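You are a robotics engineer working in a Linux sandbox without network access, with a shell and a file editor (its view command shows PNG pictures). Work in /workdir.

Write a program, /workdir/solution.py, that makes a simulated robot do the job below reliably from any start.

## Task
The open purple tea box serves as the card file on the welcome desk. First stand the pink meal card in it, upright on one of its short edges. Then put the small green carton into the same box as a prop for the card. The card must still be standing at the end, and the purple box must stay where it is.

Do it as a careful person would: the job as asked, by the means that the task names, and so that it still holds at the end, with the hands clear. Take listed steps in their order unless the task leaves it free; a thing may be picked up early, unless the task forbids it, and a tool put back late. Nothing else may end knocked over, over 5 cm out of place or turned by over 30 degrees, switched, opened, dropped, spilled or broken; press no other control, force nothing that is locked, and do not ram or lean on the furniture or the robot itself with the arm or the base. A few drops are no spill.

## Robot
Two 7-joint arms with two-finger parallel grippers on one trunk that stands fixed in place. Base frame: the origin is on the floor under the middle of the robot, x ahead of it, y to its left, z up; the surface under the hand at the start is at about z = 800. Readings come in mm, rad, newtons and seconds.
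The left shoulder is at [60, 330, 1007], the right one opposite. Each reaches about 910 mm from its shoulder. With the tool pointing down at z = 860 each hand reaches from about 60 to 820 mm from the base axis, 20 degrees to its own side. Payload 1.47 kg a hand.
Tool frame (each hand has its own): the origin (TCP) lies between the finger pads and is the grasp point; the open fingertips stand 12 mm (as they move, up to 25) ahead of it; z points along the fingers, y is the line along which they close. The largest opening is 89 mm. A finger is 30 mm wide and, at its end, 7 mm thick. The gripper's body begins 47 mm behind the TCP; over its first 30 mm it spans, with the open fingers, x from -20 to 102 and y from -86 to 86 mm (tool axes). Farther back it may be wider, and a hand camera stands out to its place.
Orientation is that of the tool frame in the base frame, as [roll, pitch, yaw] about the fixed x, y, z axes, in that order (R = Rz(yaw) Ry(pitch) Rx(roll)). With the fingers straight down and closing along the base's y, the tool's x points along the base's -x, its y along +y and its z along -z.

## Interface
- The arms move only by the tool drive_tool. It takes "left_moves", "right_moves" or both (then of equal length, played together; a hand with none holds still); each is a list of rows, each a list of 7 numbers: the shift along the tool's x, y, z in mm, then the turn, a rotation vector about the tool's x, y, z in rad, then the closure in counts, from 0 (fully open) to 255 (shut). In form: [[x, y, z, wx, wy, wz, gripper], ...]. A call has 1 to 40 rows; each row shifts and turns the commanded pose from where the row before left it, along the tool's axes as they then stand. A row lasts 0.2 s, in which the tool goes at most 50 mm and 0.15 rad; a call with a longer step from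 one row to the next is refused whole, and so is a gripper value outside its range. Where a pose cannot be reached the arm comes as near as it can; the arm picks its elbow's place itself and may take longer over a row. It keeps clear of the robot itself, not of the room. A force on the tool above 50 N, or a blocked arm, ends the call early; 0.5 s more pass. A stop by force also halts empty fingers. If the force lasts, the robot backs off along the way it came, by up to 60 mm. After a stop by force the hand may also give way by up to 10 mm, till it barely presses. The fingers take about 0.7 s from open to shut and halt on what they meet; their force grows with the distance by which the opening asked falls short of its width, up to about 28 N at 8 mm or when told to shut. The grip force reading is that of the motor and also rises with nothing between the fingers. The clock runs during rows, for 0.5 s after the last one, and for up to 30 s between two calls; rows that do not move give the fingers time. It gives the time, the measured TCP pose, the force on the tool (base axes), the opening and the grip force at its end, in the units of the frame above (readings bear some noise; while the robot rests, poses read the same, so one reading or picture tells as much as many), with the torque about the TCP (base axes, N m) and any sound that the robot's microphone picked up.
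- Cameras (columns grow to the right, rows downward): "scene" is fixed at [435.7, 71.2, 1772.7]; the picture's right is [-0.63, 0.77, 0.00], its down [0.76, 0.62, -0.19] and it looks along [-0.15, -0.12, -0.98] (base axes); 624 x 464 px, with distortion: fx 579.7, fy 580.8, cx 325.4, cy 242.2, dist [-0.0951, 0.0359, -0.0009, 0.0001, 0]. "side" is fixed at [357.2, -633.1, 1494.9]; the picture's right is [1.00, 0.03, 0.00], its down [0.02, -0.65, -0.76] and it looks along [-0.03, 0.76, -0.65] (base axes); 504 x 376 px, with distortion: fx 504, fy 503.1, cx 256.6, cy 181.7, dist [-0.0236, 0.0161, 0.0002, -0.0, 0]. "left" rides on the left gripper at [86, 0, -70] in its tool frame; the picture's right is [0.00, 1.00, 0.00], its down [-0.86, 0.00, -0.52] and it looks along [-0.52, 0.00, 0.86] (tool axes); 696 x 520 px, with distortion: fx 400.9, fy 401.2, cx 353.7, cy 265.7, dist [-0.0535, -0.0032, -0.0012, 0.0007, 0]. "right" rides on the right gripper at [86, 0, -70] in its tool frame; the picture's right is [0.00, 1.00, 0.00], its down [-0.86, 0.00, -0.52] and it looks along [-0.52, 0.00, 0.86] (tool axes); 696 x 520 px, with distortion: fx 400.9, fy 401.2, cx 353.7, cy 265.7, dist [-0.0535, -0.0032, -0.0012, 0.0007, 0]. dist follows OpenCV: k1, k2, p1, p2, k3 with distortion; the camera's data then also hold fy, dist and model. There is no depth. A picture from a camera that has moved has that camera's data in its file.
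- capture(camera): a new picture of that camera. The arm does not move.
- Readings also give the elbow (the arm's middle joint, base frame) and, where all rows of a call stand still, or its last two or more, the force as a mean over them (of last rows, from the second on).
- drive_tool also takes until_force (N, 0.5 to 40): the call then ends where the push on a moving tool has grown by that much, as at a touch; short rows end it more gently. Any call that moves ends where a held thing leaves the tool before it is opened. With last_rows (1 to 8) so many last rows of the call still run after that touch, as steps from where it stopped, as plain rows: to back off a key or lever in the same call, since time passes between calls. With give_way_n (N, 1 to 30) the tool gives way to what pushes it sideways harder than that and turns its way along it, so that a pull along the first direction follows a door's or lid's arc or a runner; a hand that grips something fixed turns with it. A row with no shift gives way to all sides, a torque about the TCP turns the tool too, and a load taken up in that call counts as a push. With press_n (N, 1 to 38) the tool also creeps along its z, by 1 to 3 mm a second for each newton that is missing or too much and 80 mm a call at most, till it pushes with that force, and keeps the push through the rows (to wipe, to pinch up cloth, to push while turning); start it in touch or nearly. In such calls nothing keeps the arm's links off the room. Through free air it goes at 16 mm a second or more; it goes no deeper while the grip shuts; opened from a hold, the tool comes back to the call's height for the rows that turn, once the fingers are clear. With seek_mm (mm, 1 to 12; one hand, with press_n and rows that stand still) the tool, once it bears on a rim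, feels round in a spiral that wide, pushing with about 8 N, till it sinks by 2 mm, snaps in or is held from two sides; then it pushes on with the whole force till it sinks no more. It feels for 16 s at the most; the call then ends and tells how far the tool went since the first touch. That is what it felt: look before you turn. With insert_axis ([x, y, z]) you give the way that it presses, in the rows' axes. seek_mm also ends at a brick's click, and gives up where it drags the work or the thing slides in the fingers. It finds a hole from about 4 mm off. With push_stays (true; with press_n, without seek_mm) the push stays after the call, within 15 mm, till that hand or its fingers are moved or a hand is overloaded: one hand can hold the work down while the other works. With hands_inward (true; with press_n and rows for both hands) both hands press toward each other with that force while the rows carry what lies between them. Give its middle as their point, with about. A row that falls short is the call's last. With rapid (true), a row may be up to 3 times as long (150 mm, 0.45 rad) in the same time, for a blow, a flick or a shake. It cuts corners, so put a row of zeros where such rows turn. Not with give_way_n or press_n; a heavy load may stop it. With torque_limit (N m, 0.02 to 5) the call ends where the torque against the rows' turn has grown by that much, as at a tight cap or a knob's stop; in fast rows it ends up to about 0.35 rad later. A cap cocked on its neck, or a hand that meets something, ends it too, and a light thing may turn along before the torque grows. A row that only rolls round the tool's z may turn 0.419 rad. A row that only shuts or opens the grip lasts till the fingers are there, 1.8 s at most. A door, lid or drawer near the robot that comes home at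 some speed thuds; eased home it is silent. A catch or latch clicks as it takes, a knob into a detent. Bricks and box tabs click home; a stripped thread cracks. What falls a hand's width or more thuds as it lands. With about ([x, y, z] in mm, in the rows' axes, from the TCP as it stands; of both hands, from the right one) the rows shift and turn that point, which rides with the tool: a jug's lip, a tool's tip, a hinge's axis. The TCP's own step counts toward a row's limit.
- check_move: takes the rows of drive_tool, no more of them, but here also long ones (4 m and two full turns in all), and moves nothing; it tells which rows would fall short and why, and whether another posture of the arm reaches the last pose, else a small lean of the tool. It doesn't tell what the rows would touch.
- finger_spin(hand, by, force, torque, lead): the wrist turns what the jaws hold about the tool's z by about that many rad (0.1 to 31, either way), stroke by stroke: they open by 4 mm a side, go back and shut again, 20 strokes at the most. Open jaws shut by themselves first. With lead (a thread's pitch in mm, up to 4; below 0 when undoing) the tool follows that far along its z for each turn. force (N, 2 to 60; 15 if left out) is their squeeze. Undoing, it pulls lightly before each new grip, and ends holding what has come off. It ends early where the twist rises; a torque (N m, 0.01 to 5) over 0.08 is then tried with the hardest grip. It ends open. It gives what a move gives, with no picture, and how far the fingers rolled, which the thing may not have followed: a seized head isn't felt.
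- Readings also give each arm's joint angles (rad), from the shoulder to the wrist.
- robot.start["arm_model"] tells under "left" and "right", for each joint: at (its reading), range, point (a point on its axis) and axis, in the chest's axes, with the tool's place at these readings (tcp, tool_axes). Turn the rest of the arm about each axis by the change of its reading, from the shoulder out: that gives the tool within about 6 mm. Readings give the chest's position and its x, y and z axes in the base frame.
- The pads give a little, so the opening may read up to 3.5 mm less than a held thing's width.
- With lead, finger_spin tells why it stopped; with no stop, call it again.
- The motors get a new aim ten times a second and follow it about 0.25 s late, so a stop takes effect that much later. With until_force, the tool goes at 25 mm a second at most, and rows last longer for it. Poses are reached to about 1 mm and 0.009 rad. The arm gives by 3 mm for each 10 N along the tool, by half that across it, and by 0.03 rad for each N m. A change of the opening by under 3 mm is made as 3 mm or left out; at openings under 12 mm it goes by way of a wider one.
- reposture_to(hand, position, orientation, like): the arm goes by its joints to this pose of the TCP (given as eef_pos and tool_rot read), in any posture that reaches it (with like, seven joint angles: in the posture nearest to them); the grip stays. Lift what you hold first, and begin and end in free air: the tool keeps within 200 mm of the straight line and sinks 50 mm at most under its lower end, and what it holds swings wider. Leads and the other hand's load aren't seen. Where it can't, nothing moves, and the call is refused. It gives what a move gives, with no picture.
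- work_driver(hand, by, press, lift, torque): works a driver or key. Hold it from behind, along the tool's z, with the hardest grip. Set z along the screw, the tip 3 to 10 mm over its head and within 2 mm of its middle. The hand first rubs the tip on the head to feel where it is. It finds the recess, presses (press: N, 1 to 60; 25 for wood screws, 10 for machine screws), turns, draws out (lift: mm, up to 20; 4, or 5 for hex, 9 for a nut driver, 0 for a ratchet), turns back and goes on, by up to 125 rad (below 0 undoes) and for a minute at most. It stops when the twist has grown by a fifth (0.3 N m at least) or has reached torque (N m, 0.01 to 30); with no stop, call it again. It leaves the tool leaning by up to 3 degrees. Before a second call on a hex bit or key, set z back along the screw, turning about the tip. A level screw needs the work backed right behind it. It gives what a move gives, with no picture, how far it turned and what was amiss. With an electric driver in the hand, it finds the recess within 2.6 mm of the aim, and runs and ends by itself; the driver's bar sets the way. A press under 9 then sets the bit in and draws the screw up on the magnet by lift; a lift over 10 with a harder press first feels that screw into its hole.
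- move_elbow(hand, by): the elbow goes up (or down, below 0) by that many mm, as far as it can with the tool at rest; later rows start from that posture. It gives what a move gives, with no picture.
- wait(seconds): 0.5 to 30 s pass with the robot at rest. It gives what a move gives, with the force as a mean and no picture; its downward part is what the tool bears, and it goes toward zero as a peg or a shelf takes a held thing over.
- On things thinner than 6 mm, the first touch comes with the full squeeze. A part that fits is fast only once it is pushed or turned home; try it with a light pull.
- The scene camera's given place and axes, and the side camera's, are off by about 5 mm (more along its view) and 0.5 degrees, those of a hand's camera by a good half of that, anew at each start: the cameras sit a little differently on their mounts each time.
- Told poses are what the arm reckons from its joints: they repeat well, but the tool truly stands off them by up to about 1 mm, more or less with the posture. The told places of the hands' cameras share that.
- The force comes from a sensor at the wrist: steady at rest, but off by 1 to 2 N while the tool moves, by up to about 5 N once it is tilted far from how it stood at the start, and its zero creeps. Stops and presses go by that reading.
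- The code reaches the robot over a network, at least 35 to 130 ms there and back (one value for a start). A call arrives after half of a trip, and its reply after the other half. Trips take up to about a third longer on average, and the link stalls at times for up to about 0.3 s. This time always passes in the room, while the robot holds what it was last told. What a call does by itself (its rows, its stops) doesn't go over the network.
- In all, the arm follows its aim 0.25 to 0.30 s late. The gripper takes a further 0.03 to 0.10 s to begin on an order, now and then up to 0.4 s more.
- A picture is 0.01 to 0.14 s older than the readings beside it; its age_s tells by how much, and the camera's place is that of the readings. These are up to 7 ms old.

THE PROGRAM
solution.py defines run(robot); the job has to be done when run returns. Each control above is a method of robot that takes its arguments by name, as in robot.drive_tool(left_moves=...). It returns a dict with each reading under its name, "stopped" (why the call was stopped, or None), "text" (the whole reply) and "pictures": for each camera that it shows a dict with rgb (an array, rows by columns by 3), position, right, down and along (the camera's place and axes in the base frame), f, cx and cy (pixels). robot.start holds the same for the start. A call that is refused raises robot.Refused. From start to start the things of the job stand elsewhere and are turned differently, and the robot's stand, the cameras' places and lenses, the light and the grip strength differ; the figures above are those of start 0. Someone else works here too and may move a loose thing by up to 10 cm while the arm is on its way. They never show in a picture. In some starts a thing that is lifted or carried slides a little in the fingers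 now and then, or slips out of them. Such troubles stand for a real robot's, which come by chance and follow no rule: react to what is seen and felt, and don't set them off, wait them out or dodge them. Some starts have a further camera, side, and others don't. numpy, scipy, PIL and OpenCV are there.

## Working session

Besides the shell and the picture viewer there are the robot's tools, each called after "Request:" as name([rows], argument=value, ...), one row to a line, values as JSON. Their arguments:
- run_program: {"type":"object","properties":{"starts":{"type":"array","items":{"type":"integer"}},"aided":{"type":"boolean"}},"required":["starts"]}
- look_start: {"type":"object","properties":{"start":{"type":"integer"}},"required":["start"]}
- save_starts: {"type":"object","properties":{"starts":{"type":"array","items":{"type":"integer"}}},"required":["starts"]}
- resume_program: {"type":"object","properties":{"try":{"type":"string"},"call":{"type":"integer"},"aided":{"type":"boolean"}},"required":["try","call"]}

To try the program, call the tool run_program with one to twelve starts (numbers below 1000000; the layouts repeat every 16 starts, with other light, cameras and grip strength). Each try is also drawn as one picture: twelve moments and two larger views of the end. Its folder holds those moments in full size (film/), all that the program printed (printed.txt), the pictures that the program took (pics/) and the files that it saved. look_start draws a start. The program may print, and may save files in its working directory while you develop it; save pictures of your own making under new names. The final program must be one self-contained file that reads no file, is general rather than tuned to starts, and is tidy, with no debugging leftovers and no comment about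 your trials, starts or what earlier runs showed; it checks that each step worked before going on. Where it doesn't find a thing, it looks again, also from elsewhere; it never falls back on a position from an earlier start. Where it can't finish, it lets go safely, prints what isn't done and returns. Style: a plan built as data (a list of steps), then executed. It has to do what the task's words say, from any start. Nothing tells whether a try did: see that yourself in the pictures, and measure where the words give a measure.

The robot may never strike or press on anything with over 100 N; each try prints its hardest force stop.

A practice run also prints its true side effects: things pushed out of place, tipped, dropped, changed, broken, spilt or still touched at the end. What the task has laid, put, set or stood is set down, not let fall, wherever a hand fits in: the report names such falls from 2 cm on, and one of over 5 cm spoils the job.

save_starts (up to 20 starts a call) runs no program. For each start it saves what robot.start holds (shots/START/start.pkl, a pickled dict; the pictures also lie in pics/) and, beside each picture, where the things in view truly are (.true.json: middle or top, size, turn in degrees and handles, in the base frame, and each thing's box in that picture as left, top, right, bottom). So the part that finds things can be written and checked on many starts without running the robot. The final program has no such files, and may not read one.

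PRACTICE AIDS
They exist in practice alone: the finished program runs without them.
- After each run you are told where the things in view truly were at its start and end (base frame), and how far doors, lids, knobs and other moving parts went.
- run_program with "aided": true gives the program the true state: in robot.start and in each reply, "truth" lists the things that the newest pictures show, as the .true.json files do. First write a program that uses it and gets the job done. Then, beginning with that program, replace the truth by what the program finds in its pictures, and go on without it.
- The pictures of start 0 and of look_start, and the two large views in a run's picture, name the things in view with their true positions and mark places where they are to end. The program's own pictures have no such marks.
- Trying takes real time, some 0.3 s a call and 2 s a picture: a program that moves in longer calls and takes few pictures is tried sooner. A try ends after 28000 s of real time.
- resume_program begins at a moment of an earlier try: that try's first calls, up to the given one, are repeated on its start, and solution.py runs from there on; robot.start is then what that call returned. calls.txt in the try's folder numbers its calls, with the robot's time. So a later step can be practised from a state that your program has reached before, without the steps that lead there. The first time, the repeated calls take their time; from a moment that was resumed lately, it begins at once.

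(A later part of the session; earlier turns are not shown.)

```bash
cd /workdir && cat src/d_plan.py src/z_debug.py
```

```text
# ---------------------------------------------------------------- choosing

class Room:
    """The free room over the desk: what some view sees through, less the things that count as solid."""

    CELL = 6.0
    CORNER = np.array([180.0, -480.0, DESK + 3])
    SHAPE = (112, 161, 40)

    def __init__(self, views, edge, places, solids):
        cells = self.CORNER + self.CELL * np.indices(self.SHAPE).reshape(3, -1).T
        blocked = np.ones(len(cells), bool)
        for view in views:
            explained = self.explained(view, places)
            eye, doubtful = view.camera[:3, 3], cells[blocked]
            on_desk = eye + (doubtful - eye) * (eye[2] - DESK) / np.maximum(eye[2] - doubtful[:, 2:], 1)
            past_edge = (apply(inverse(edge), on_desk)[:, 0] < 10) & (doubtful[:, 2] < eye[2] - 60)
            blocked[blocked] = ~past_edge & (sample(explained, view.project(doubtful)) == 0)
        blocked &= apply(inverse(edge), cells)[:, 0] > 10
        blocked = ndimage.binary_opening(blocked.reshape(self.SHAPE), np.ones((2, 2, 1)))
        depth = np.clip(ndimage.distance_transform_edt(blocked) - 1, 0, 3)
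        self.gaps = self.CELL * (ndimage.distance_transform_edt(~blocked) - depth)
        for thing in set(solids) & set(places):
            outside = np.abs(apply(inverse(places[thing]), cells)) - np.array(thing.size) / 2
            distance = np.linalg.norm(np.maximum(outside, 0), axis=1) + np.minimum(outside.max(axis=1), 0)
            self.gaps = np.minimum(self.gaps, distance.reshape(self.SHAPE))

    @staticmethod
    def explained(view, places):
        """A mask of where a view shows the desk or a known thing.

        Other things count as thicker than they show; white ones the more so, since they have thin parts.
        """
        def thickened(mask, side):
            return cv2.dilate(cv2.morphologyEx(mask, cv2.MORPH_OPEN, square(5)), square(side))
        white = thickened(view.colours["white"], 17)
        mask = view.colours["wood"] > (white | thickened(1 - view.colours["wood"], 7))
        for thing, place in places.items():
            shape = cv2.convexHull(np.int32(view.project(apply(place, corners(np.add(thing.size, 22))))))
            mask |= cv2.fillConvexPoly(np.zeros_like(white), shape, 1) > white * (thing is BOX)
        return np.uint8(mask)

    def gap(self, points):
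        """The room that is left around some points: the least over the last but one axis."""
        cells = np.moveaxis((points - self.CORNER) / self.CELL, -1, 0)
        return ndimage.map_coordinates(self.gaps, cells, order=1, mode="nearest").min(axis=-1)


def crowding(gap):
    """A cost that sets in where a gap falls under 24 mm."""
    return (np.maximum(24 - gap, 0) / 5) ** 2


class Slide(NamedTuple):
    """The fingertips press on the card and take it along; a card that leans is pushed by its edge instead."""
    hand: Hand
    opening: float
    start: np.ndarray  # the tool's pose
    way: np.ndarray
    swing: float
    cost: float

    @property
    def end(self):
        """The tool's last pose. It goes a little farther than the card, which lags."""
        return level(self.start[:3, 3] + SHIFT_LEAD * self.way, TURN_LEAD * self.swing) @ pose(axes=self.start[:3, :3])


class SlidePlanner:
    """Finds the slides that bring the card to the desk's edge, turned for one hand to take it."""

    FACE = lattice(np.linspace(-63.5, 63.5, 9), np.linspace(-38, 38, 5), [2])
    YAWS = np.arange(0, 181, 45) * DEGREE

    def __init__(self, room, edge, hands, taker, spent):
        self.room, self.edge, self.hands, self.taker, self.spent = room, edge, hands, taker, spent
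        self.stages = apply(edge, lattice((75, 100, 130), taker.side * np.arange(10, 260, 35), [1]))
        ledges = apply(edge, lattice([LEDGE], taker.side * np.arange(100, 205, 25), [1]))
        self.ledges = [ledge for ledge in ledges if self.untried(ledge, 20)]
        self.points = {opening: hand_points(opening) for opening in (25.0, MAX_OPENING)}
        self.known = {}

    def swing(self, card):
        """The turn that the card still lacks."""
        return wrap(heading(self.edge) + self.taker.side * PICK_ANGLE - heading(card), np.pi)

    def untried(self, spot, radius):
        return all(np.linalg.norm(spot - other) > radius for other in self.spent)

    def ready(self, card):
        """Whether the card lies so that the arm can take it, and the lower finger stays off the desk."""
        finger = lattice((-15, 15), [-self.taker.side * PICK_OPENING / 2], [fingertip(PICK_OPENING)])
        juts = apply(inverse(self.edge) @ ledge_grip(card, self.taker), finger)[:, 0].max() < -4
        in_reach = 80 < self.taker.side * card[1, 3] < 225 and abs(self.swing(card)) < PICK_ANGLE_SLACK
        return juts and in_reach and self.untried(card[:3, 3], 10) and not leans(card)

    def slide(self, hand, card, yaw, goal, swing=0.0, offset=0.0):
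        """A slide with its cost. Turning takes the open fingers, set along the card; shifting takes narrow ones.

        The fingers press on a spot that lies by an offset from the card's middle.
        """
        opening = MAX_OPENING if swing else 25.0
        start = pointing_down(card[:3, 3] + offset + (1 + fingertip(opening)) * Z, yaw)
        way = goal - card[:3, 3]
        parts = np.linspace(0, 1, 6 + int(np.linalg.norm(way) / 25))[:, None]

        def swept(points):
            flat = (points[:, :2] - card[:2, 3]) @ (1, 1j) * np.exp(1j * swing * parts)
            return np.dstack([flat.real, flat.imag, points[:, 2] + 0 * parts]) + card[:3, 3] * (1, 1, 0) + \
                parts[..., None] * way
        body = swept(apply(start, self.points[opening]))
        on_desk = apply(inverse(self.edge), body[:, :6])[..., 0].min(axis=1) + 22
        gaps = np.min([self.room.gap(body), self.room.gap(swept(apply(card, self.FACE))) + 10, on_desk], axis=0)
        cost = 1 + (hand is not self.taker) + np.linalg.norm(way) / 150 + crowding(gaps).max() + crowding(gaps).mean()
        return Slide(hand, opening, start, way, swing, cost)

    def slides(self, card, goal, last):
        """The ways of taking the card to a goal: by a shift alone, or by a turn, which needs some shift to work."""
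        swing, length = self.swing(card), np.linalg.norm(goal - card[:3, 3])
        for hand in self.hands:
            if max(hand.distance(card[:3, 3]), hand.distance(goal)) > 640:
                continue
            if length > 3:
                for yaw in hand.side * self.YAWS:
                    yield self.slide(hand, card, yaw, goal, offset=13 * self.edge[:3, 0])
            if not last and abs(swing) > PICK_ANGLE_SLACK / 2:
                for turned, half_turns in itertools.product((swing, swing - np.sign(swing) * np.pi), range(-3, 3)):
                    yaw = heading(card) + (half_turns + 0.5) * np.pi
                    natural = all(-0.3 < hand.side * angle < 3.3 for angle in (yaw, yaw + TURN_LEAD * turned))
                    if natural and abs(turned) < 2.0 and length > 54 * abs(turned):
                        yield self.slide(hand, card, yaw, goal, turned)

    def pushes(self, card):
        """The ways of pushing a leaning card sideways off its support, by an edge that rises, with their costs."""
        downhill = np.angle(card[:2, 2] @ (1, 1j) / card[2, 2])
        for middle in (np.array([X, -X, Y, -Y]) * CARD.size / 2) @ card[:3, :3].T:
            inward = np.angle(-middle[:2] @ (1, 1j))
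            slant, height = wrap(downhill - inward), card[2, 3] - DESK
            if 30 * DEGREE < abs(slant) < 110 * DEGREE:
                under_edge = level((*middle[:2], max(1, (height + middle[2]) / 2 - 2) - height), inward)
                goal = apply(level(card[:3, 3], inward + np.sign(slant) * 15 * DEGREE), 85 * X)
                for hand, yaw, aside in itertools.product(self.hands, (inward, inward + np.pi), (6, 16)):
                    one = self.slide(hand, card, yaw, goal, offset=apply(under_edge, (-25, np.sign(slant) * aside, 0)))
                    inland = apply(inverse(self.edge), goal)[0]
                    yield one.cost + crowding(inland - 10) + inland / 10, one

    def sidesteps(self, card):
        """Spots around the card, by way of which it may get out of a corner."""
        spots = [apply(level(card[:3, 3], 45 * DEGREE * index), far * X) for far in (45, 110) for index in range(8)]
        return [spot for spot in spots if apply(inverse(self.edge), spot)[0] > 60]

    def options(self, card, allowed=4):
        """First slides with the cost of the whole way to the edge, the cheapest first."""
        if leans(card):
            return sorted(self.pushes(card), key=lambda option: option[0])
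        key = (allowed, *card[:2, 3].round(), round(self.swing(card), 2))
            options = []
            if abs(self.swing(card)) < PICK_ANGLE_SLACK - 1 * DEGREE:
                for goal in self.ledges:
                    lifting = self.room.gap(apply(level(goal + 45 * self.edge[:3, 0], heading(card)), self.FACE))
                    options += [(one.cost + crowding(lifting + 10), one) for one in self.slides(card, goal, True)]
            for needed, good_enough, goals in ((2, 3, self.stages), (4, CRAMPED, self.sidesteps(card))):
                if allowed >= needed and min([cost for cost, _ in options], default=np.inf) > good_enough:
                    for goal in goals:
                        for one in self.slides(card, goal, False):
                            rest = self.options(level(goal, heading(card) + one.swing), allowed - 1)
                            options += [(one.cost + cost, one) for cost, _ in rest[:1]]
            self.known[key] = sorted(options, key=lambda option: option[0])

    def best(self, card):
        """The cheapest option that is free and that the arm manages, as its cost and first slide."""
        if self.ready(card):
            return 0.0, None
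        return next(((cost, one) for cost, one in self.options(card)
                     if one.cost < BLOCKED and one.hand.ease(one.start, one.end) > 0.1), (np.inf, None))


def card_grip(card, hand, slope):
    """The tool's pose that holds a lying card by one end, lifted by a slope while its far edge stays down."""
    tool = pose((-CARD_REACH, 0, 0), np.column_stack([hand.side * Y, hand.side * Z, X]))
    return card @ shift(CARD.size[0] / 2) @ turn(Y, slope) @ tool


def ledge_grip(card, hand):
    """The grip on the card's jutting end. Where the card points too little outward, the grip is askew."""
    angle = wrap(heading(card), np.pi)
    return card_grip(level(card[:3, 3], angle), hand, PICK_SLOPE) @ swivel(max(PICK_ANGLE - hand.side * angle, 0))


def card_seat(slot, lean, yaw):
    """The tool's pose as it stands the card in the box. The slot is the box's pose with x toward the card's end."""
    foot = slot @ shift(CARD_ALONG, lean * CARD_ASIDE, FLOOR) @ turn(X, -lean * CARD_LEAN)
    return foot @ pointing_down((0, 0, CARD_REACH), yaw)


def card_entry(slot, lean, yaw):
    """The tool's pose with the card's foot over the middle of the box's mouth."""
    return slot @ shift(-10, -lean * CARD_ASIDE, BRIM - FLOOR + 24) @ inverse(slot) @ card_seat(slot, lean, yaw)


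def lies_flat(carton):
    return abs(carton[2, 1]) > 0.5


def carton_height(carton):
    """The height of the carton as it stands, on a long or a short narrow face."""
    return CARTON.size[0 if abs(carton[2, 0]) > 0.5 else 2]


def carton_length(height):
    return CARTON.size[0] + CARTON.size[2] - height


def carrying_height(height):
    """The TCP's height at which a carton this high passes over the standing card."""
    return DESK + CARD.size[0] + 20 + height - CARTON_DEPTH + fingertip(0)


def carton_grip(foot, height):
    """The tool's pose that holds a standing carton by the top of one end. The foot is the pose under that end."""
    return foot @ pointing_down((15, 0, height - CARTON_DEPTH + fingertip(0)), 0)


def carton_grips(carton):
    """The grips on the two ends of a carton that stands on the desk."""
    height, across = carton_height(carton), heading(carton @ turn(Z, np.pi / 2))
    return [carton_grip(level((*carton[:2, 3], DESK), across + quarter) @ shift(-carton_length(height) / 2), height)
            for quarter in (np.pi / 2, -np.pi / 2)]


def carton_seat(slot, height, along=-57.0, aside=0.0):
    """The tool's pose as it stands the carton in the box; it holds the end that is away from the card."""
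    return carton_grip(slot @ shift(along, aside, FLOOR), height)


def comfort(hand, room, opening, *poses):
    """How well a hand would get through some poses, by its joints and by the room around it at the last."""
    ease, gap = hand.ease(*poses), room.gap(apply(poses[-1], hand_points(opening)))
    twist = abs(wrap(heading(poses[-1]) + np.pi - hand.side * EASY_YAW))
    return 30 * min(ease, 0.25) - twist - crowding(gap) / 3 if ease >= 0 else HOPELESS


class CartonRoute(NamedTuple):
    merit: float
    hand: Hand
    end: int  # which of the carton's two grips
    direct: bool  # if not, the hand only brings the carton nearer for the other one


def carton_route(hands, room, carton, slot):
    """The best way of fetching the carton to the box."""
    seat, high, routes = carton_seat(slot, carton_height(carton)), carrying_height(carton_height(carton)), []
    relay = max(comfort(hand, room, 29, raised(seat, high), seat) for hand in hands) - 20
    for hand, (end, grip) in itertools.product(hands, enumerate(carton_grips(carton))):
        above = raised(grip, high)
        taking = comfort(hand, room, 40, above, grip) - hand.distance(grip[:3, 3]) / 500
        placing = comfort(hand, room, 29, above, grip, above, raised(seat, high), seat)
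        routes.append(CartonRoute(taking + max(placing, relay), hand, end, placing > relay))
    return max(routes, key=lambda route: route.merit)


def slanted_grips(carton):
    """The grips across either end of a carton that lies flat, each with the foot that it is to stand on.

    The tool slants, so that a quarter turn about its closing line leaves it slanting the other way.
    """
    length, thickness, width = CARTON.size
    tips = shift(26 - length / 2, 0, 13.5) @ turn(Y, -np.pi / 4)
    grip = tips @ pointing_down((0, 0, fingertip(width)), np.pi)
    foot = shift(length / 2, 0, thickness / 2) @ turn(Y, -np.pi / 2)
    middles = [level((*carton[:2, 3], DESK), heading(carton) + half_turn) for half_turn in (0, np.pi)]
    return [(middle @ grip, middle @ foot) for middle in middles]


def free_spot(hand, hands, room, edge, hold):
    """The tool's pose that sets down what it holds on a free spot of the desk, in reach of both hands.

    The hold is the tool's pose as seen from the foot of what it holds.
    """
    around = lattice((-50, 0, 50), (-50, 0, 50), (10, 60))
    body = hand_points(MAX_OPENING)
    options = []
    for spot in apply(edge, lattice(np.arange(80, 261, 30), np.arange(-240, 241, 30), [0])):
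        far = max(one.distance(spot) for one in hands)
        cost = crowding(room.gap(spot + around)) + max(far - 560, 0) / 20 + hand.distance(spot) / 500
        for yaw in np.arange(8) * np.pi / 4:
            tool = level(spot, yaw) @ hold
            swing = apart(hand.pose, tool)[1]
            options.append((cost + crowding(room.gap(apply(tool, body))) + swing / 10, tool))
    for _, tool in sorted(options, key=lambda option: option[0])[:60]:
        if hand.ease(tool) > 0.15:
            return tool
    raise Trouble("there is no free spot on the desk")


# ---- development only
import time as _t, warnings; warnings.simplefilter("ignore",UserWarning)
np.set_printoptions(precision=1,suppress=True,linewidth=200)
_LOG=[]
def _log(*a): _LOG.append(' '.join(str(x) for x in a)); open('debug.txt','w').write('\n'.join(_LOG)+'\n')
def _p(m):
    return 'None' if m is None else f"{m[:3,3].round(1)} {Rotation.from_matrix(m[:3,:3]).as_euler('xyz',degrees=True).round(1)}"
_N={'card':'meal card','box':'tea box','carton':'stock cube box'}
_S={'n':0,'truth':{}}
_call=Link.call
def _c(self,control,**k):
    _S['n']+=1; r=_call(self,control,**k)
    for t in r.get('truth') or []:
        if 'centre' in t: _S['truth'][t['name']]=t
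    if control=='drive_tool':
        h='left' if 'left_moves' in k else 'right'
        _log('   ',_S['n'],h[0],len(k[h+'_moves']),{a:b for a,b in k.items() if 'moves' not in a} or '','t',r['clock'],r[h+'_eef_pos'],'w',r[h+'_width'],'F',r[h+'_ft_force'],'el',round(r[h+'_elbow'][2]),(r['stopped'] or '').replace('the force on the tool changed by as much as was asked','TOUCH').split(';')[0][:160])
    elif control=='check_move':
        if 'fall short' in r['text']: _log('   ',_S['n'],'check',r['text'][:300])
    else: _log('   ',_S['n'],control,k)
    return r
Link.call=_c
def _tr(n):
    t=_S['truth'].get(_N[n]); return '' if t is None else f"TRUE {t['centre']} {t.get('yaw')} tilt {t.get('tilt')}"
def _wrap(cls,name,show):
    f=getattr(cls,name) if cls else globals()[name]
    def g(*a,**k):
        t=_t.time(); r=f(*a,**k); _log(' ',name,show(r,*a),f'({_t.time()-t:.1f}s)'); return r
    setattr(cls,name,g) if cls else globals().__setitem__(name,g)
_wrap(Job,'locate',lambda r,s,th,*a:f'{th.name} {_p(r)} {_tr(th.name)}')
_wrap(Job,'confirm',lambda r,s,th,*a:f'{th.name} {_p(r)} {_tr(th.name)}')
_wrap(Job,'best_seat',lambda r,s,h,*a:f'{h.name} {np.round(r,1)}')
def _st(s,r):
    if r is None: return 'None'
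    f,u=stance(s.places[BOX],r); return f"foot {f} lean {np.degrees(np.arcsin(u[:2]))}"
_wrap(Job,'inspect_box',lambda r,s:f"{_st(s,r)} inside {s.carton_inside} {_tr('card')} carton {_tr('carton')}")
_wrap(None,'free_spot',lambda r,*a:_p(r))
_wrap(Job,'take_carton',lambda r,s,h,e:f'{h.name} {e}')
_wrap(Job,'search',lambda r,s,th:f'{th.name} {r}')
_wrap(Job,'slide_card',lambda r,s,sl:f'{sl.hand.name} {sl.opening} {_p(sl.start)} way {sl.way} swing {sl.swing/DEGREE:.0f} cost {sl.cost:.1f}')
_wrap(None,'card_slip',lambda r,*a:f"{_p(r)} {_tr('card')}")
_wrap(Skin,'slip',lambda r,*a:f"{_p(r)} {_tr('carton')}")
_wrap(None,'find_desk_edge',lambda r,*a:_p(r))
_fit=fit
def fit(views,thing,*a,**k):
    r=_fit(views,thing,*a,**k)
    if len(views)==1 or len(k.get('reaches',()))==3 or not r.sound and thing is not BOX and not a[1:]: _log('      fit',thing.name,_p(r.place),r.support.tolist(),r.sound)
    return r
def _step(s):
    def act(job):
        _log('STEP',s.name,'call',_S['n'],f'real {_t.time()-_T0:.0f}')
        _STATES[_S['n']]=_dump(job,s.name); _pk.dump(_STATES,open('states.pkl','wb'))
        if _SAB and _SAB[0][0]==s.name: _log('SABOTAGE'); _SAB.pop(0)[1](job)
        try: s.action(job)
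        except Trouble as e: _log('TROUBLE',e); raise
    return s._replace(action=act)
_T0=_t.time()
import pickle as _pk
_STATES={}; _SAB=[]
_TH={t.name:t for t in (CARD,BOX,CARTON)}
def _dump(j,name):
    st=j.link.robot.start
    return _pk.dumps(dict(step=name,start={k:st[k] for k in ('arm_model','chest position','chest axes')},cams=j.fixed_cameras,
      hands=[(h.camera_error,h.asked_pose,h.asked_opening,h.load and h.load.name) for h in j.hands],places={t.name:p for t,p in j.places.items()},
      edge=j.edge,home=j.box_home,taker=j.taker and j.taker.name,hold=j.hold,skin=j.skin and j.skin.__dict__,inside=j.carton_inside))
def _resume(blob,call):
    d=_pk.loads(blob); init=Job.__init__; _S['n']=call
    def new(j,robot):
        robot.start.update(d['start']); robot.start['pictures']={c:None for c in d['cams']}
        if 'left_eef_pos' not in robot.start: robot.start.update({k:v for k,v in robot.wait(seconds=.5).items() if k!='pictures'})
        init(j,robot)
        for h,(e,p,o,l) in zip(j.hands,d['hands']): h.camera_error,h.asked_pose,h.asked_opening,h.load=e,p if close(p,h.pose,4,.03) else h.pose,o,_TH.get(l)
        j.places={_TH[n]:p for n,p in d['places'].items()}; j.edge,j.box_home,j.hold,j.carton_inside=d['edge'],d['home'],d['hold'],d['inside']
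        j.taker=d['taker'] and getattr(j,d['taker'])
        if d['skin']: j.skin=Skin.__new__(Skin); j.skin.__dict__=d['skin']
        j.overview=j.look_wide()
        if not any(h.load for h in j.hands) and 'pick up the card'!=d['step']: j.clear_view()
        names=[s.name for s in PLAN]
        for k in range(names.index(d['step'])):
            def skip(job,a=PLAN[k].action,first=[1]):
                if not _S.get('live'): return
                a(job)
            PLAN[k]=PLAN[k]._replace(action=skip)
        k=names.index(d['step']); a=PLAN[k].action
        def go(job): _S['live']=1; a(job)
        PLAN[k]=PLAN[k]._replace(action=go)
    Job.__init__=new
def _tip(job):
    c=job.locate(CARTON); h=job.use(job.hand_for(c[:3,3])); n=c[:3,1]*np.sign(c[1,1])*-np.sign(c[1,3]-job.places[BOX][1,3])*-1
    yaw=min((heading(c),heading(c)+np.pi),key=lambda y:abs(wrap(y-h.side*np.pi/2)))
    p=pointing_down((*(c[:3,3]-35*n)[:2],DESK+85),yaw); h.travel(p,0); h.drive(between(p,shift(*(50*n))@p,5,.1)); h.rise()
def _drop(thing):
    def f(job):
        h=job.holder(thing); h.asked_opening+=15; h.drive([h.asked_pose]*3) if 0 else None
        h.link.call('drive_tool',**{h.name+'_moves':h.rows([h.asked_pose]*3)}); h.asked_opening-=15
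        h.link.call('drive_tool',**{h.name+'_moves':h.rows([h.asked_pose]*3)})
    return f
def _lean(d,along=0):
    def f(job):
        h=job.holder(CARD); b=job.places[BOX]
        s=np.sign((inverse(b)@h.pose)[1,3])
        foot=b@shift(along,s*(33+d),-39)@turn(X,s*10*DEGREE)
        t=max((foot@pointing_down((0,0,CARD_REACH),y) for y in (0,np.pi)),key=lambda t:h.ease(t))
        h.travel(shift(z=10)@t); h.feel(shift(z=-5)@t,2); h.release(80); h.move(h.pose@shift(z=-80),10); raise Trouble('sabotage')
    return f
PLAN=[_step(s) for s in PLAN]
```

```bash
cd /workdir && cat src/b_vision.py
```

```text
# ---------------------------------------------------------------- seeing

def sample(image, pixels):
    """The image's values at these pixels, and zero outside it."""
    flat = np.float32(pixels).reshape(-1, 1, 2)
    parts = np.split(flat, range(30000, len(flat), 30000))
    values = np.concatenate([cv2.remap(image, part, None, cv2.INTER_LINEAR) for part in parts])
    return values.reshape(pixels.shape[:-1] + image.shape[2:])


def square(side):
    return np.ones((side, side), np.uint8)


class View:
    """A picture with its camera, and masks of the colours that matter in it."""

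    def __init__(self, picture, error=np.eye(4)):
        axes = np.column_stack([picture[name] for name in ("right", "down", "along")])
        self.camera = pose(picture["position"], axes) @ error
        self.focal = np.array([picture["f"], picture.get("fy", picture["f"])])
        self.middle = np.array([picture["cx"], picture["cy"]])
        self.dist = np.array(picture.get("dist", np.zeros(5)), float)
        self.rgb = cv2.GaussianBlur(np.float32(picture["rgb"]), (0, 0), 0.7)
        brightness = np.log(self.rgb.mean(axis=-1) + 6)
        self.detail = cv2.GaussianBlur(brightness, (0, 0), 1.2) - cv2.GaussianBlur(brightness, (0, 0), 3.5)
        logs = np.log(cv2.GaussianBlur(self.rgb, (0, 0), 0.8) + 6)
        red, blue, light = logs[..., 0] - logs[..., 1], logs[..., 2] - logs[..., 1], logs.mean(axis=-1)
        desk_red, desk_blue, desk_light = self.desk_colour(np.dstack([red, blue, light]))
        bluish, yellowish = blue > np.maximum(0.7 * red, 0.36), blue < min(0.55 * desk_blue, -0.12)
        pink = (red > 0.15) & (red < 1.2) & (red + blue > 0.26) & (red + 3 * blue > 0.18) & ~bluish & (light > 3.3)
        tint, lighter = (red + 1j * blue) / (desk_red + 1j * desk_blue), light - desk_light
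        wood = (tint.real > 0.62) & (tint.real < 1.6) & (np.abs(tint.imag) < 0.18) & (np.abs(lighter + 0.1) < 0.7)
        self.colours = {
            "pink": cv2.morphologyEx(np.uint8(pink), cv2.MORPH_OPEN, square(5)),
            "purple": np.uint8((red > 0.25) & bluish),
            "green": np.uint8((red < -0.06) & yellowish & (red + blue < -0.3) & (light > 2.6)),
            "white": np.uint8((np.abs(red - 0.07) < 0.15) & (np.abs(blue + 0.07) < 0.17) & (lighter > 0.8)),
            "wood": cv2.medianBlur(np.uint8(wood), 5),
        }

    def desk_colour(self, channels):
        """The redness, blueness and lightness that prevail on the desk. If it is not seen, they match nothing."""
        usual = sample(channels, self.project(lattice(np.arange(300, 700, 10), np.arange(-400, 400, 10), [DESK])))
        usual = usual[(usual[:, 0] > 0.15) & (usual[:, 1] < -0.1)]
        return np.median(usual, axis=0) if len(usual) >= 30 else (1.0, -1.0, 0.0)

    def corrected(self, error):
        twin = copy.copy(self)
        twin.camera = self.camera @ error
        return twin

    def project(self, points, error=np.eye(4)):
        local = apply(inverse(self.camera @ error), points)
        x, y = np.moveaxis(local[..., :2] / np.maximum(local[..., 2:], 1e-3), -1, 0)
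        k1, k2, p1, p2, k3 = self.dist
        r2 = np.minimum(x * x + y * y, 2.0)
        gain = 1 + r2 * (k1 + r2 * (k2 + r2 * k3))
        bent = np.stack([x * gain + 2 * p1 * x * y + p2 * (r2 + 2 * x * x),
                         y * gain + 2 * p2 * x * y + p1 * (r2 + 2 * y * y)], axis=-1)
        return np.clip(bent * self.focal + self.middle, -5000, 5000)

    def on_level(self, pixels, height):
        """Where the rays through these pixels meet a level plane."""
        bent = ((np.asarray(pixels, float) - self.middle) / self.focal).reshape(-1, 1, 2)
        straight = cv2.undistortPoints(bent, np.eye(3), self.dist).reshape(-1, 2)
        rays = np.c_[straight, np.ones(len(straight))] @ self.camera[:3, :3].T
        return self.camera[:3, 3] + rays * (height - self.camera[2, 3]) / np.minimum(rays[:, 2:], -1e-3)

    def shows(self, colour, points):
        return sample(self.colours[colour], self.project(points)) > 0


def outline(thing, eye):
    """Points on the edges that bound a thing as seen from eye, and their edges' directions."""
    half, found = np.array(thing.outline) / 2, []
    for along, a, b in ((0, 1, 2), (1, 0, 2), (2, 0, 1)):
        for side_a, side_b in itertools.product((-1, 1), repeat=2):
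            sees_a, sees_b = side_a * eye[a] > half[a], side_b * eye[b] > half[b]
            if sees_a != sees_b:
                for run in np.arange(4 - half[along], half[along] - 3.9, EDGE_STEP):
                    point = np.zeros(3)
                    point[[along, a, b]] = run, side_a * half[a], side_b * half[b]
                    found.append((point, np.eye(3)[along]))
    return np.array(found).transpose(1, 0, 2)


def rim():
    """Points on the box's rim, and its directions there."""
    sides = lattice(np.arange(-54, 55, EDGE_STEP), RIM_Y, [RIM_Z])
    ends = lattice(RIM_X, np.arange(-16, 21, EDGE_STEP), [RIM_Z])
    return np.r_[sides, ends], np.array([X] * len(sides) + [Y] * len(ends))


def match_edges(view, thing, place, reach, above):
    """Looks across those of a thing's edges that lie above a height, up to reach pixels off, for where they show.

    The box shows by its rim, a thin bright line; the others by where their colour, or the carton's label, ends.
    Gives the edge points that were found, their directions, and the normals and pixels in the picture.
    """
    points, directions = rim() if thing is BOX else outline(thing, apply(inverse(place), view.camera[:3, 3]))
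    spots = view.project(apply(place, points))
    tangents = view.project(apply(place, points + directions)) - spots
    normals = tangents[:, ::-1] * (1, -1) / (np.linalg.norm(tangents, axis=1, keepdims=True) + 1e-9)
    normals *= np.sign(np.sum((spots - spots.mean(axis=0)) * normals, axis=1))[:, None]
    lines = spots[:, None] + np.arange(-reach - 5, reach + 5.1, 0.5)[:, None] * normals[:, None]

    def ahead(values, pixels):
        return np.roll(values, -int(2 * pixels), axis=1)
    rgb = sample(view.rgb, lines)
    inside = sample(np.ones_like(view.colours["wood"]), lines) > 0
    if thing is BOX:
        light = np.log(rgb.mean(axis=-1) + 6)
        strength = (light - np.maximum(ahead(light, 3.5), ahead(light, -3.5))) / 0.1
    else:
        own = sample(view.colours[thing.colour] | view.colours["white"] * (thing is CARTON), lines) > 0
        change = np.linalg.norm(ahead(rgb, 1) - ahead(rgb, -1), axis=-1)
        strength = change / 8 * ((ahead(own, -3) | ahead(own, -5)) & ~ahead(own, 4))
    strength = strength * (ahead(inside, 4) & ahead(inside, -4))
    rows, best = np.arange(len(lines)), 10 + np.argmax(strength[:, 10:-10], axis=1)
    before, peak, after = (strength[rows, best + step] for step in (-1, 0, 1))
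    part = np.clip((after - before) / np.maximum(4 * peak - 2 * before - 2 * after, 1e-6), -0.5, 0.5)
    pixels = lines[rows, best] + 0.5 * part[:, None] * normals
    found = (peak > 1) & (peak >= before) & (peak >= after) & (apply(place, points)[:, 2] > above)
    return points[found], directions[found], normals[found], pixels[found]


class Fit(NamedTuple):
    place: np.ndarray
    camera_error: np.ndarray
    support: np.ndarray  # mm of well-matched edge, by view and by the thing's axis that it runs along

    @property
    def sound(self):
        """Every view backs the fit, and edges of two directions pin it down."""
        return self.support.sum(axis=1).min() >= 60 and np.sort(self.support.sum(axis=0))[1] >= 9


def fit(views, thing, place, freedom=None, camera_freedom=np.zeros(6), reaches=(14, 8, 5, 3), above=0.0):
    """Fits a thing's pose to its edges and, where that is left free, the views' common camera error.

    A freedom holds the expected errors of a pose along and about its own axes.
    Without one the thing may slide and turn on the desk.
    """
    up = np.abs(place[2, :3]).round()
    spread = np.r_[np.r_[10 * (1 - up), 0.15 * up] if freedom is None else freedom, camera_freedom]
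    free = spread > 0

    def unpack(guess):
        twelve = np.zeros(12)
        twelve[free] = guess * spread[free]
        return place @ nudge(twelve[:6]), nudge(twelve[6:])

    def misses(guess):
        trial, error = unpack(guess)
        return [np.sum((view.project(apply(trial, points), error) - pixels) * normals, axis=1)
                for view, (points, _, normals, pixels) in zip(views, matches)]

    def costs(guess):
        miss = np.concatenate(misses(guess)) / slack
        return np.r_[0.5 * slack * np.sign(miss) * np.sqrt(np.log1p(miss ** 2)), guess]

    guess = np.zeros(free.sum())
    for reach in reaches:
        trial, error = unpack(guess)
        matches = [match_edges(view.corrected(error), thing, trial, reach, above) for view in views]
        slack = max(reach / 4, 0.7 if thing is CARD else 2.0)
        guess = least_squares(costs, guess, max_nfev=20).x
    support = [EDGE_STEP * match[1][np.abs(miss) < 1 + 0.7 * slack].sum(axis=0)
               for match, miss in zip(matches, misses(guess))]
    return Fit(*unpack(guess), np.array(support))


def best_fit(fits):
    """The pose of the best backed of some fits, or None if none is sound."""
    sound = [one for one in fits if one.sound]
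    return max(sound, key=lambda one: one.support.sum()).place if sound else None


def patch(view, thing):
    """The hull of the largest patch of a thing's colour over the desk, or None. The carton's takes in its label."""
    def joined(mask):
        return cv2.connectedComponents(cv2.morphologyEx(mask, cv2.MORPH_CLOSE, square(gap)))[1]

    def hull(mask):
        return np.float32(cv2.convexHull(cv2.findNonZero(np.uint8(mask))).reshape(-1, 2))
    own = view.colours[thing.colour]
    gap = int(10 * view.focal[0] / (view.camera[2, 3] - DESK)) | 1
    labels = joined(own)
    areas = np.bincount(labels[own > 0], minlength=1)
    for label in np.argsort(-areas)[:4]:
        if areas[label] > 40:
            spots = view.on_level(hull(labels == label), DESK + thing.size[2] / 2)[:, :2]
            x, y = spots.mean(axis=0)
            if 200 < x < 800 and abs(y) < 600 and max(cv2.minAreaRect(np.float32(spots))[1]) > 45:
                label_too = view.colours["white"] * (thing is CARTON) & cv2.dilate(own, square(3 * gap))
                wholes = joined(own | label_too)
                return hull(wholes == wholes[labels == label].max())
    return None


def whereabouts(view, thing):
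    """Roughly where a thing is, by its colour alone, or None."""
    hull = patch(view, thing)
    if hull is None:
        return None
    return view.on_level(cv2.minAreaRect(hull)[0], DESK + thing.size[2] / 2)[0]


def likeness(view, hull, thing, place, hidden=0.0):
    """How well a thing at this place would cover a patch: their overlap over their union.

    Of what the thing covers beyond the patch, a share may be put down to its being hidden.
    """
    points = corners(thing.outline)
    if thing is BOX:
        facing = apply(inverse(place), view.camera[:3, 3])[:2] / points[:, :2]
        points = points[(facing >= min(1, facing.max())).any(axis=1)]
    shape = cv2.convexHull(np.float32(view.project(apply(place, points))))
    common = cv2.intersectConvexConvex(shape, hull)[0]
    return common / (cv2.contourArea(hull) + (1 - hidden) * (cv2.contourArea(shape) - common) + 1e-6)


def descend(cost, guess, step, tolerance):
    """The least cost near a guess, and where it lies."""
    simplex = guess + step * np.eye(len(guess) + 1, len(guess))
    best = minimize(cost, guess, method="Nelder-Mead",
                    options={"initial_simplex": simplex, "xatol": tolerance, "fatol": 0.002})
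    return best.fun, best.x


def leans(card):
    return abs(card[2, 2]) < np.cos(3 * DEGREE)


def stands(card):
    return abs(card[2, 0]) > np.sin(42 * DEGREE)


def leaning_cards(views, hulls, middle):
    """Likely poses of a card that touches the desk and leans on something."""
    def leaning(change):
        place = turn(Z, change[2]) @ turn(Y, change[3]) @ turn(Z, change[4])
        return shift(*middle[:2] + 60 * change[:2], DESK + np.abs(place[2, :3]) @ CARD.size / 2) @ place

    def unlikeness(change):
        return -np.mean([likeness(view, hull, CARD, leaning(change), 0.7) for view, hull in zip(views, hulls)])
    starts = lattice(np.arange(8) * np.pi / 4, (0.5, 1.2), (0, 0.7, np.pi / 2, -0.7))
    guesses = sorted((descend(unlikeness, np.r_[0, 0, start], 0.3, 0.02) for start in starts), key=lambda one: one[0])
    return [leaning(change) for _, change in guesses[:12]]


def find_resting(views, thing):
    """The pose of a thing that rests on the desk, found with no first guess, or None."""
    hulls = [patch(view, thing) for view in views]
    if any(hull is None for hull in hulls):
        return None
    middle = np.mean([whereabouts(view, thing) for view in views], axis=0)
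    faces = [np.eye(4)] + [turn(X, np.pi / 2), turn(Y, np.pi / 2)] * (thing is CARTON)
    guesses = []
    for face, yaw in itertools.product(faces, np.arange(6) * np.pi / 6):
        def resting(change):
            height = DESK + np.abs(face[2, :3]) @ thing.size / 2
            return level((*middle[:2] + 20 * change[:2], height), yaw + 0.3 * change[2]) @ face

        def unlikeness(change):
            return -np.mean([likeness(view, hull, thing, resting(change)) for view, hull in zip(views, hulls)])
        cost, change = descend(unlikeness, np.zeros(3), 1.0, 0.03)
        guesses.append((cost, resting(change)))
    place = min(guesses, key=lambda guess: guess[0])[1]
    starts = lattice((0,), (0, -6, 6), (0, -0.15, 0.15, -0.3, 0.3)) if thing is BOX else [(0, 0, 0)]
    fits = [fit(views, thing, place @ level((x, y, 0), swing)) for x, y, swing in starts]
    if thing is CARD and len(views) > 1 and fits[0].support.sum(axis=1).min() < 250:
        loose = [fit(views, CARD, guess, (4, 4, 4, 0.06, 0.06, 0.06)) for guess in leaning_cards(views, hulls, middle)]
        fits += [one for one in loose if leans(one.place) and one.support.sum() > 1.2 * fits[0].support.sum()]
    return best_fit(fits)


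def right_way_round(view, box):
    """Of the two box poses that share a rim, the one whose leaning wall shows from straight above."""
    other = box @ shift(sum(RIM_X), sum(RIM_Y)) @ turn(Z, np.pi)
    strip = lattice(np.arange(-40, 41, 4), RIM_Y[0] - np.arange(1.5, 6), [RIM_Z])
    return max((box, other), key=lambda place: view.shows("purple", apply(place, strip)).mean())


def stance(box, card):
    """A standing card's foot and its upward direction, in the box's frame."""
    local = inverse(box) @ card
    up = local[:3, 0] * np.sign(local[2, 0])
    return local[:3, 3] - up * CARD.size[0] / 2, up


def standing_cards(box):
    """Poses in which a card may stand in the box, leaning on a long wall."""
    upright = pose((0, 0, CARD.size[0] / 2), np.column_stack([Z, X, Y]))
    for along, aside, lean in lattice(np.arange(-21, 22, 3), np.arange(-30, 25, 3), (1, -1)):
        slope = np.arctan2(SIDE_WALL - 1 - aside, BRIM - FLOOR)
        yield box @ shift(along, lean * aside, FLOOR) @ turn(X, -lean * slope) @ upright


def find_standing_card(views, box):
    """The pose of the card if it stands in the box, else None. Only its part above the brim counts."""
    heights, widths = np.arange(22, 62, 3), np.arange(-35, 36, 5)
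    face, around = lattice(heights, widths, [0]), np.r_[lattice(heights, (-42, 42), [0]), lattice([68], widths, [0])]

    def pinkness(card, points):
        return np.mean([view.shows("pink", apply(card, points)) for view in views])
    guesses = sorted(standing_cards(box), key=lambda card: pinkness(card, around) - pinkness(card, face))[:3]
    facing = [view for view in views if abs(apply(inverse(guesses[0]), view.camera[:3, 3])[2]) > 30] or views
    freedom, brim = (1, 8, 2, 0.06, 0.08, 0.015), box[2, 3] + BRIM
    fits = [fit(facing, CARD, guess, freedom, reaches=(12, 7, 3), above=brim + 4) for guess in guesses]
    return best_fit(one for one in fits if pinkness(one.place, face) > 0.4)


def find_desk_edge(view):
    """The desk's front edge as a pose, x pointing across the desk, from a view toward the robot; or None."""
    xs, ys = np.arange(150, 450, 0.5), view.camera[1, 3] + np.arange(-200, 201, 4)
    grid = lattice(xs, ys, [DESK]).reshape(len(xs), len(ys), 3)
    pixels = view.project(grid)
    wood, rgb = sample(view.colours["wood"], pixels) > 0, sample(view.rgb, pixels)
    found = []
    for column, y in enumerate(ys):
        runs = np.flatnonzero(np.convolve(wood[:, column], np.ones(30), "valid") == 30)
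        if len(runs) and runs[0] > 12 and rgb[runs[0] - 12, column].any():
            near = np.arange(runs[0] - 8, runs[0] + 7)
            change = np.linalg.norm(rgb[near + 1, column] - rgb[near - 1, column], axis=-1)
            if change.max() > 10:
                found.append((y, xs[near[np.argmax(change)]]))
    if len(found) < 20:
        return None
    y, x = np.array(found).T
    lines = [(slope, offset) for slope in np.arange(-0.1, 0.101, 0.01) for offset in np.unique((x - slope * y).round())]
    agree = max((np.abs(x - slope * y - offset) < 2 for slope, offset in lines), key=np.sum)
    if agree.sum() < 20:
        return None
    slope, offset = np.polyfit(y[agree], x[agree], 1)
    return level((offset, 0, DESK), -np.arctan(slope))


def swivel(angle, forward=0.0, down=0.0):
    """How a held thing has slipped between the pads, in the tool's frame."""
    pads = shift(z=15)
    return shift(forward, 0, down) @ pads @ turn(Y, angle) @ inverse(pads)


def card_slip(view, tool):
    """How the held card has swivelled, or None if it is not there.

    Its own hand's camera sees it edge on, as a thin line that ends at the corner of its foot.
    """
    magenta = view.rgb @ np.float32((1, -2, 1))
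    around_corner = lattice([CARD.size[1] / 2], np.arange(-4.5, 4.6, 0.5), CARD_REACH + np.arange(-19.5, 20))
    scores = {}
    for angle in np.arange(-25, 25, 0.25) * DEGREE:
        values = sample(magenta, view.project(apply(tool @ swivel(angle), around_corner))).reshape(-1, 40)
        line = values[4:-4] - (values[:-8] + values[8:]) / 2
        scores[angle] = line[:, :20].mean(axis=1).max() - 2 * line[:, 20:].mean(axis=1).max()
    angle = max(scores, key=scores.get)
    return swivel(angle) if scores[angle] > 6 else None


class Skin:
    """The look of the held carton's top and near end, by which it is followed between the fingers."""

    def __init__(self, view, tool, length, height):
        top, end = fingertip(0) - CARTON_DEPTH + 1, 15 - 1.5
        across = np.arange(-7, 7.1, 1)
        self.faces = [lattice(np.arange(end - 3, end - length + 10, -1), across, [top]),
                      lattice([end], across, np.arange(top + 3, top + height - 6, 1))]
        self.height, self.looks = height, self.read(view, tool, np.eye(4))

    def read(self, view, tool, slip):
        looks = [sample(view.detail, view.project(apply(tool @ slip, face))) for face in self.faces]
        return [(look - look.mean()) / (np.linalg.norm(look - look.mean()) + 1e-6) for look in looks]

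    def slip(self, view, tool):
        """How the carton has slipped since it was gripped, or None if it is not there."""
        def unlikeness(change):
            looks = self.read(view, tool, swivel(change[0] * DEGREE, *change[1:]))
            return 0.01 * np.linalg.norm(change) - np.mean([now @ before for now, before in zip(looks, self.looks)])
        guess = np.zeros(3)
        if unlikeness(guess) > -0.8:
            guess = min(lattice(np.arange(-25, 26), (-4, 0, 4), np.arange(-4, 13)), key=unlikeness)
        cost, change = descend(unlikeness, guess, 0.5, 0.1)
        return swivel(change[0] * DEGREE, *change[1:]) if cost < -0.5 else None
```

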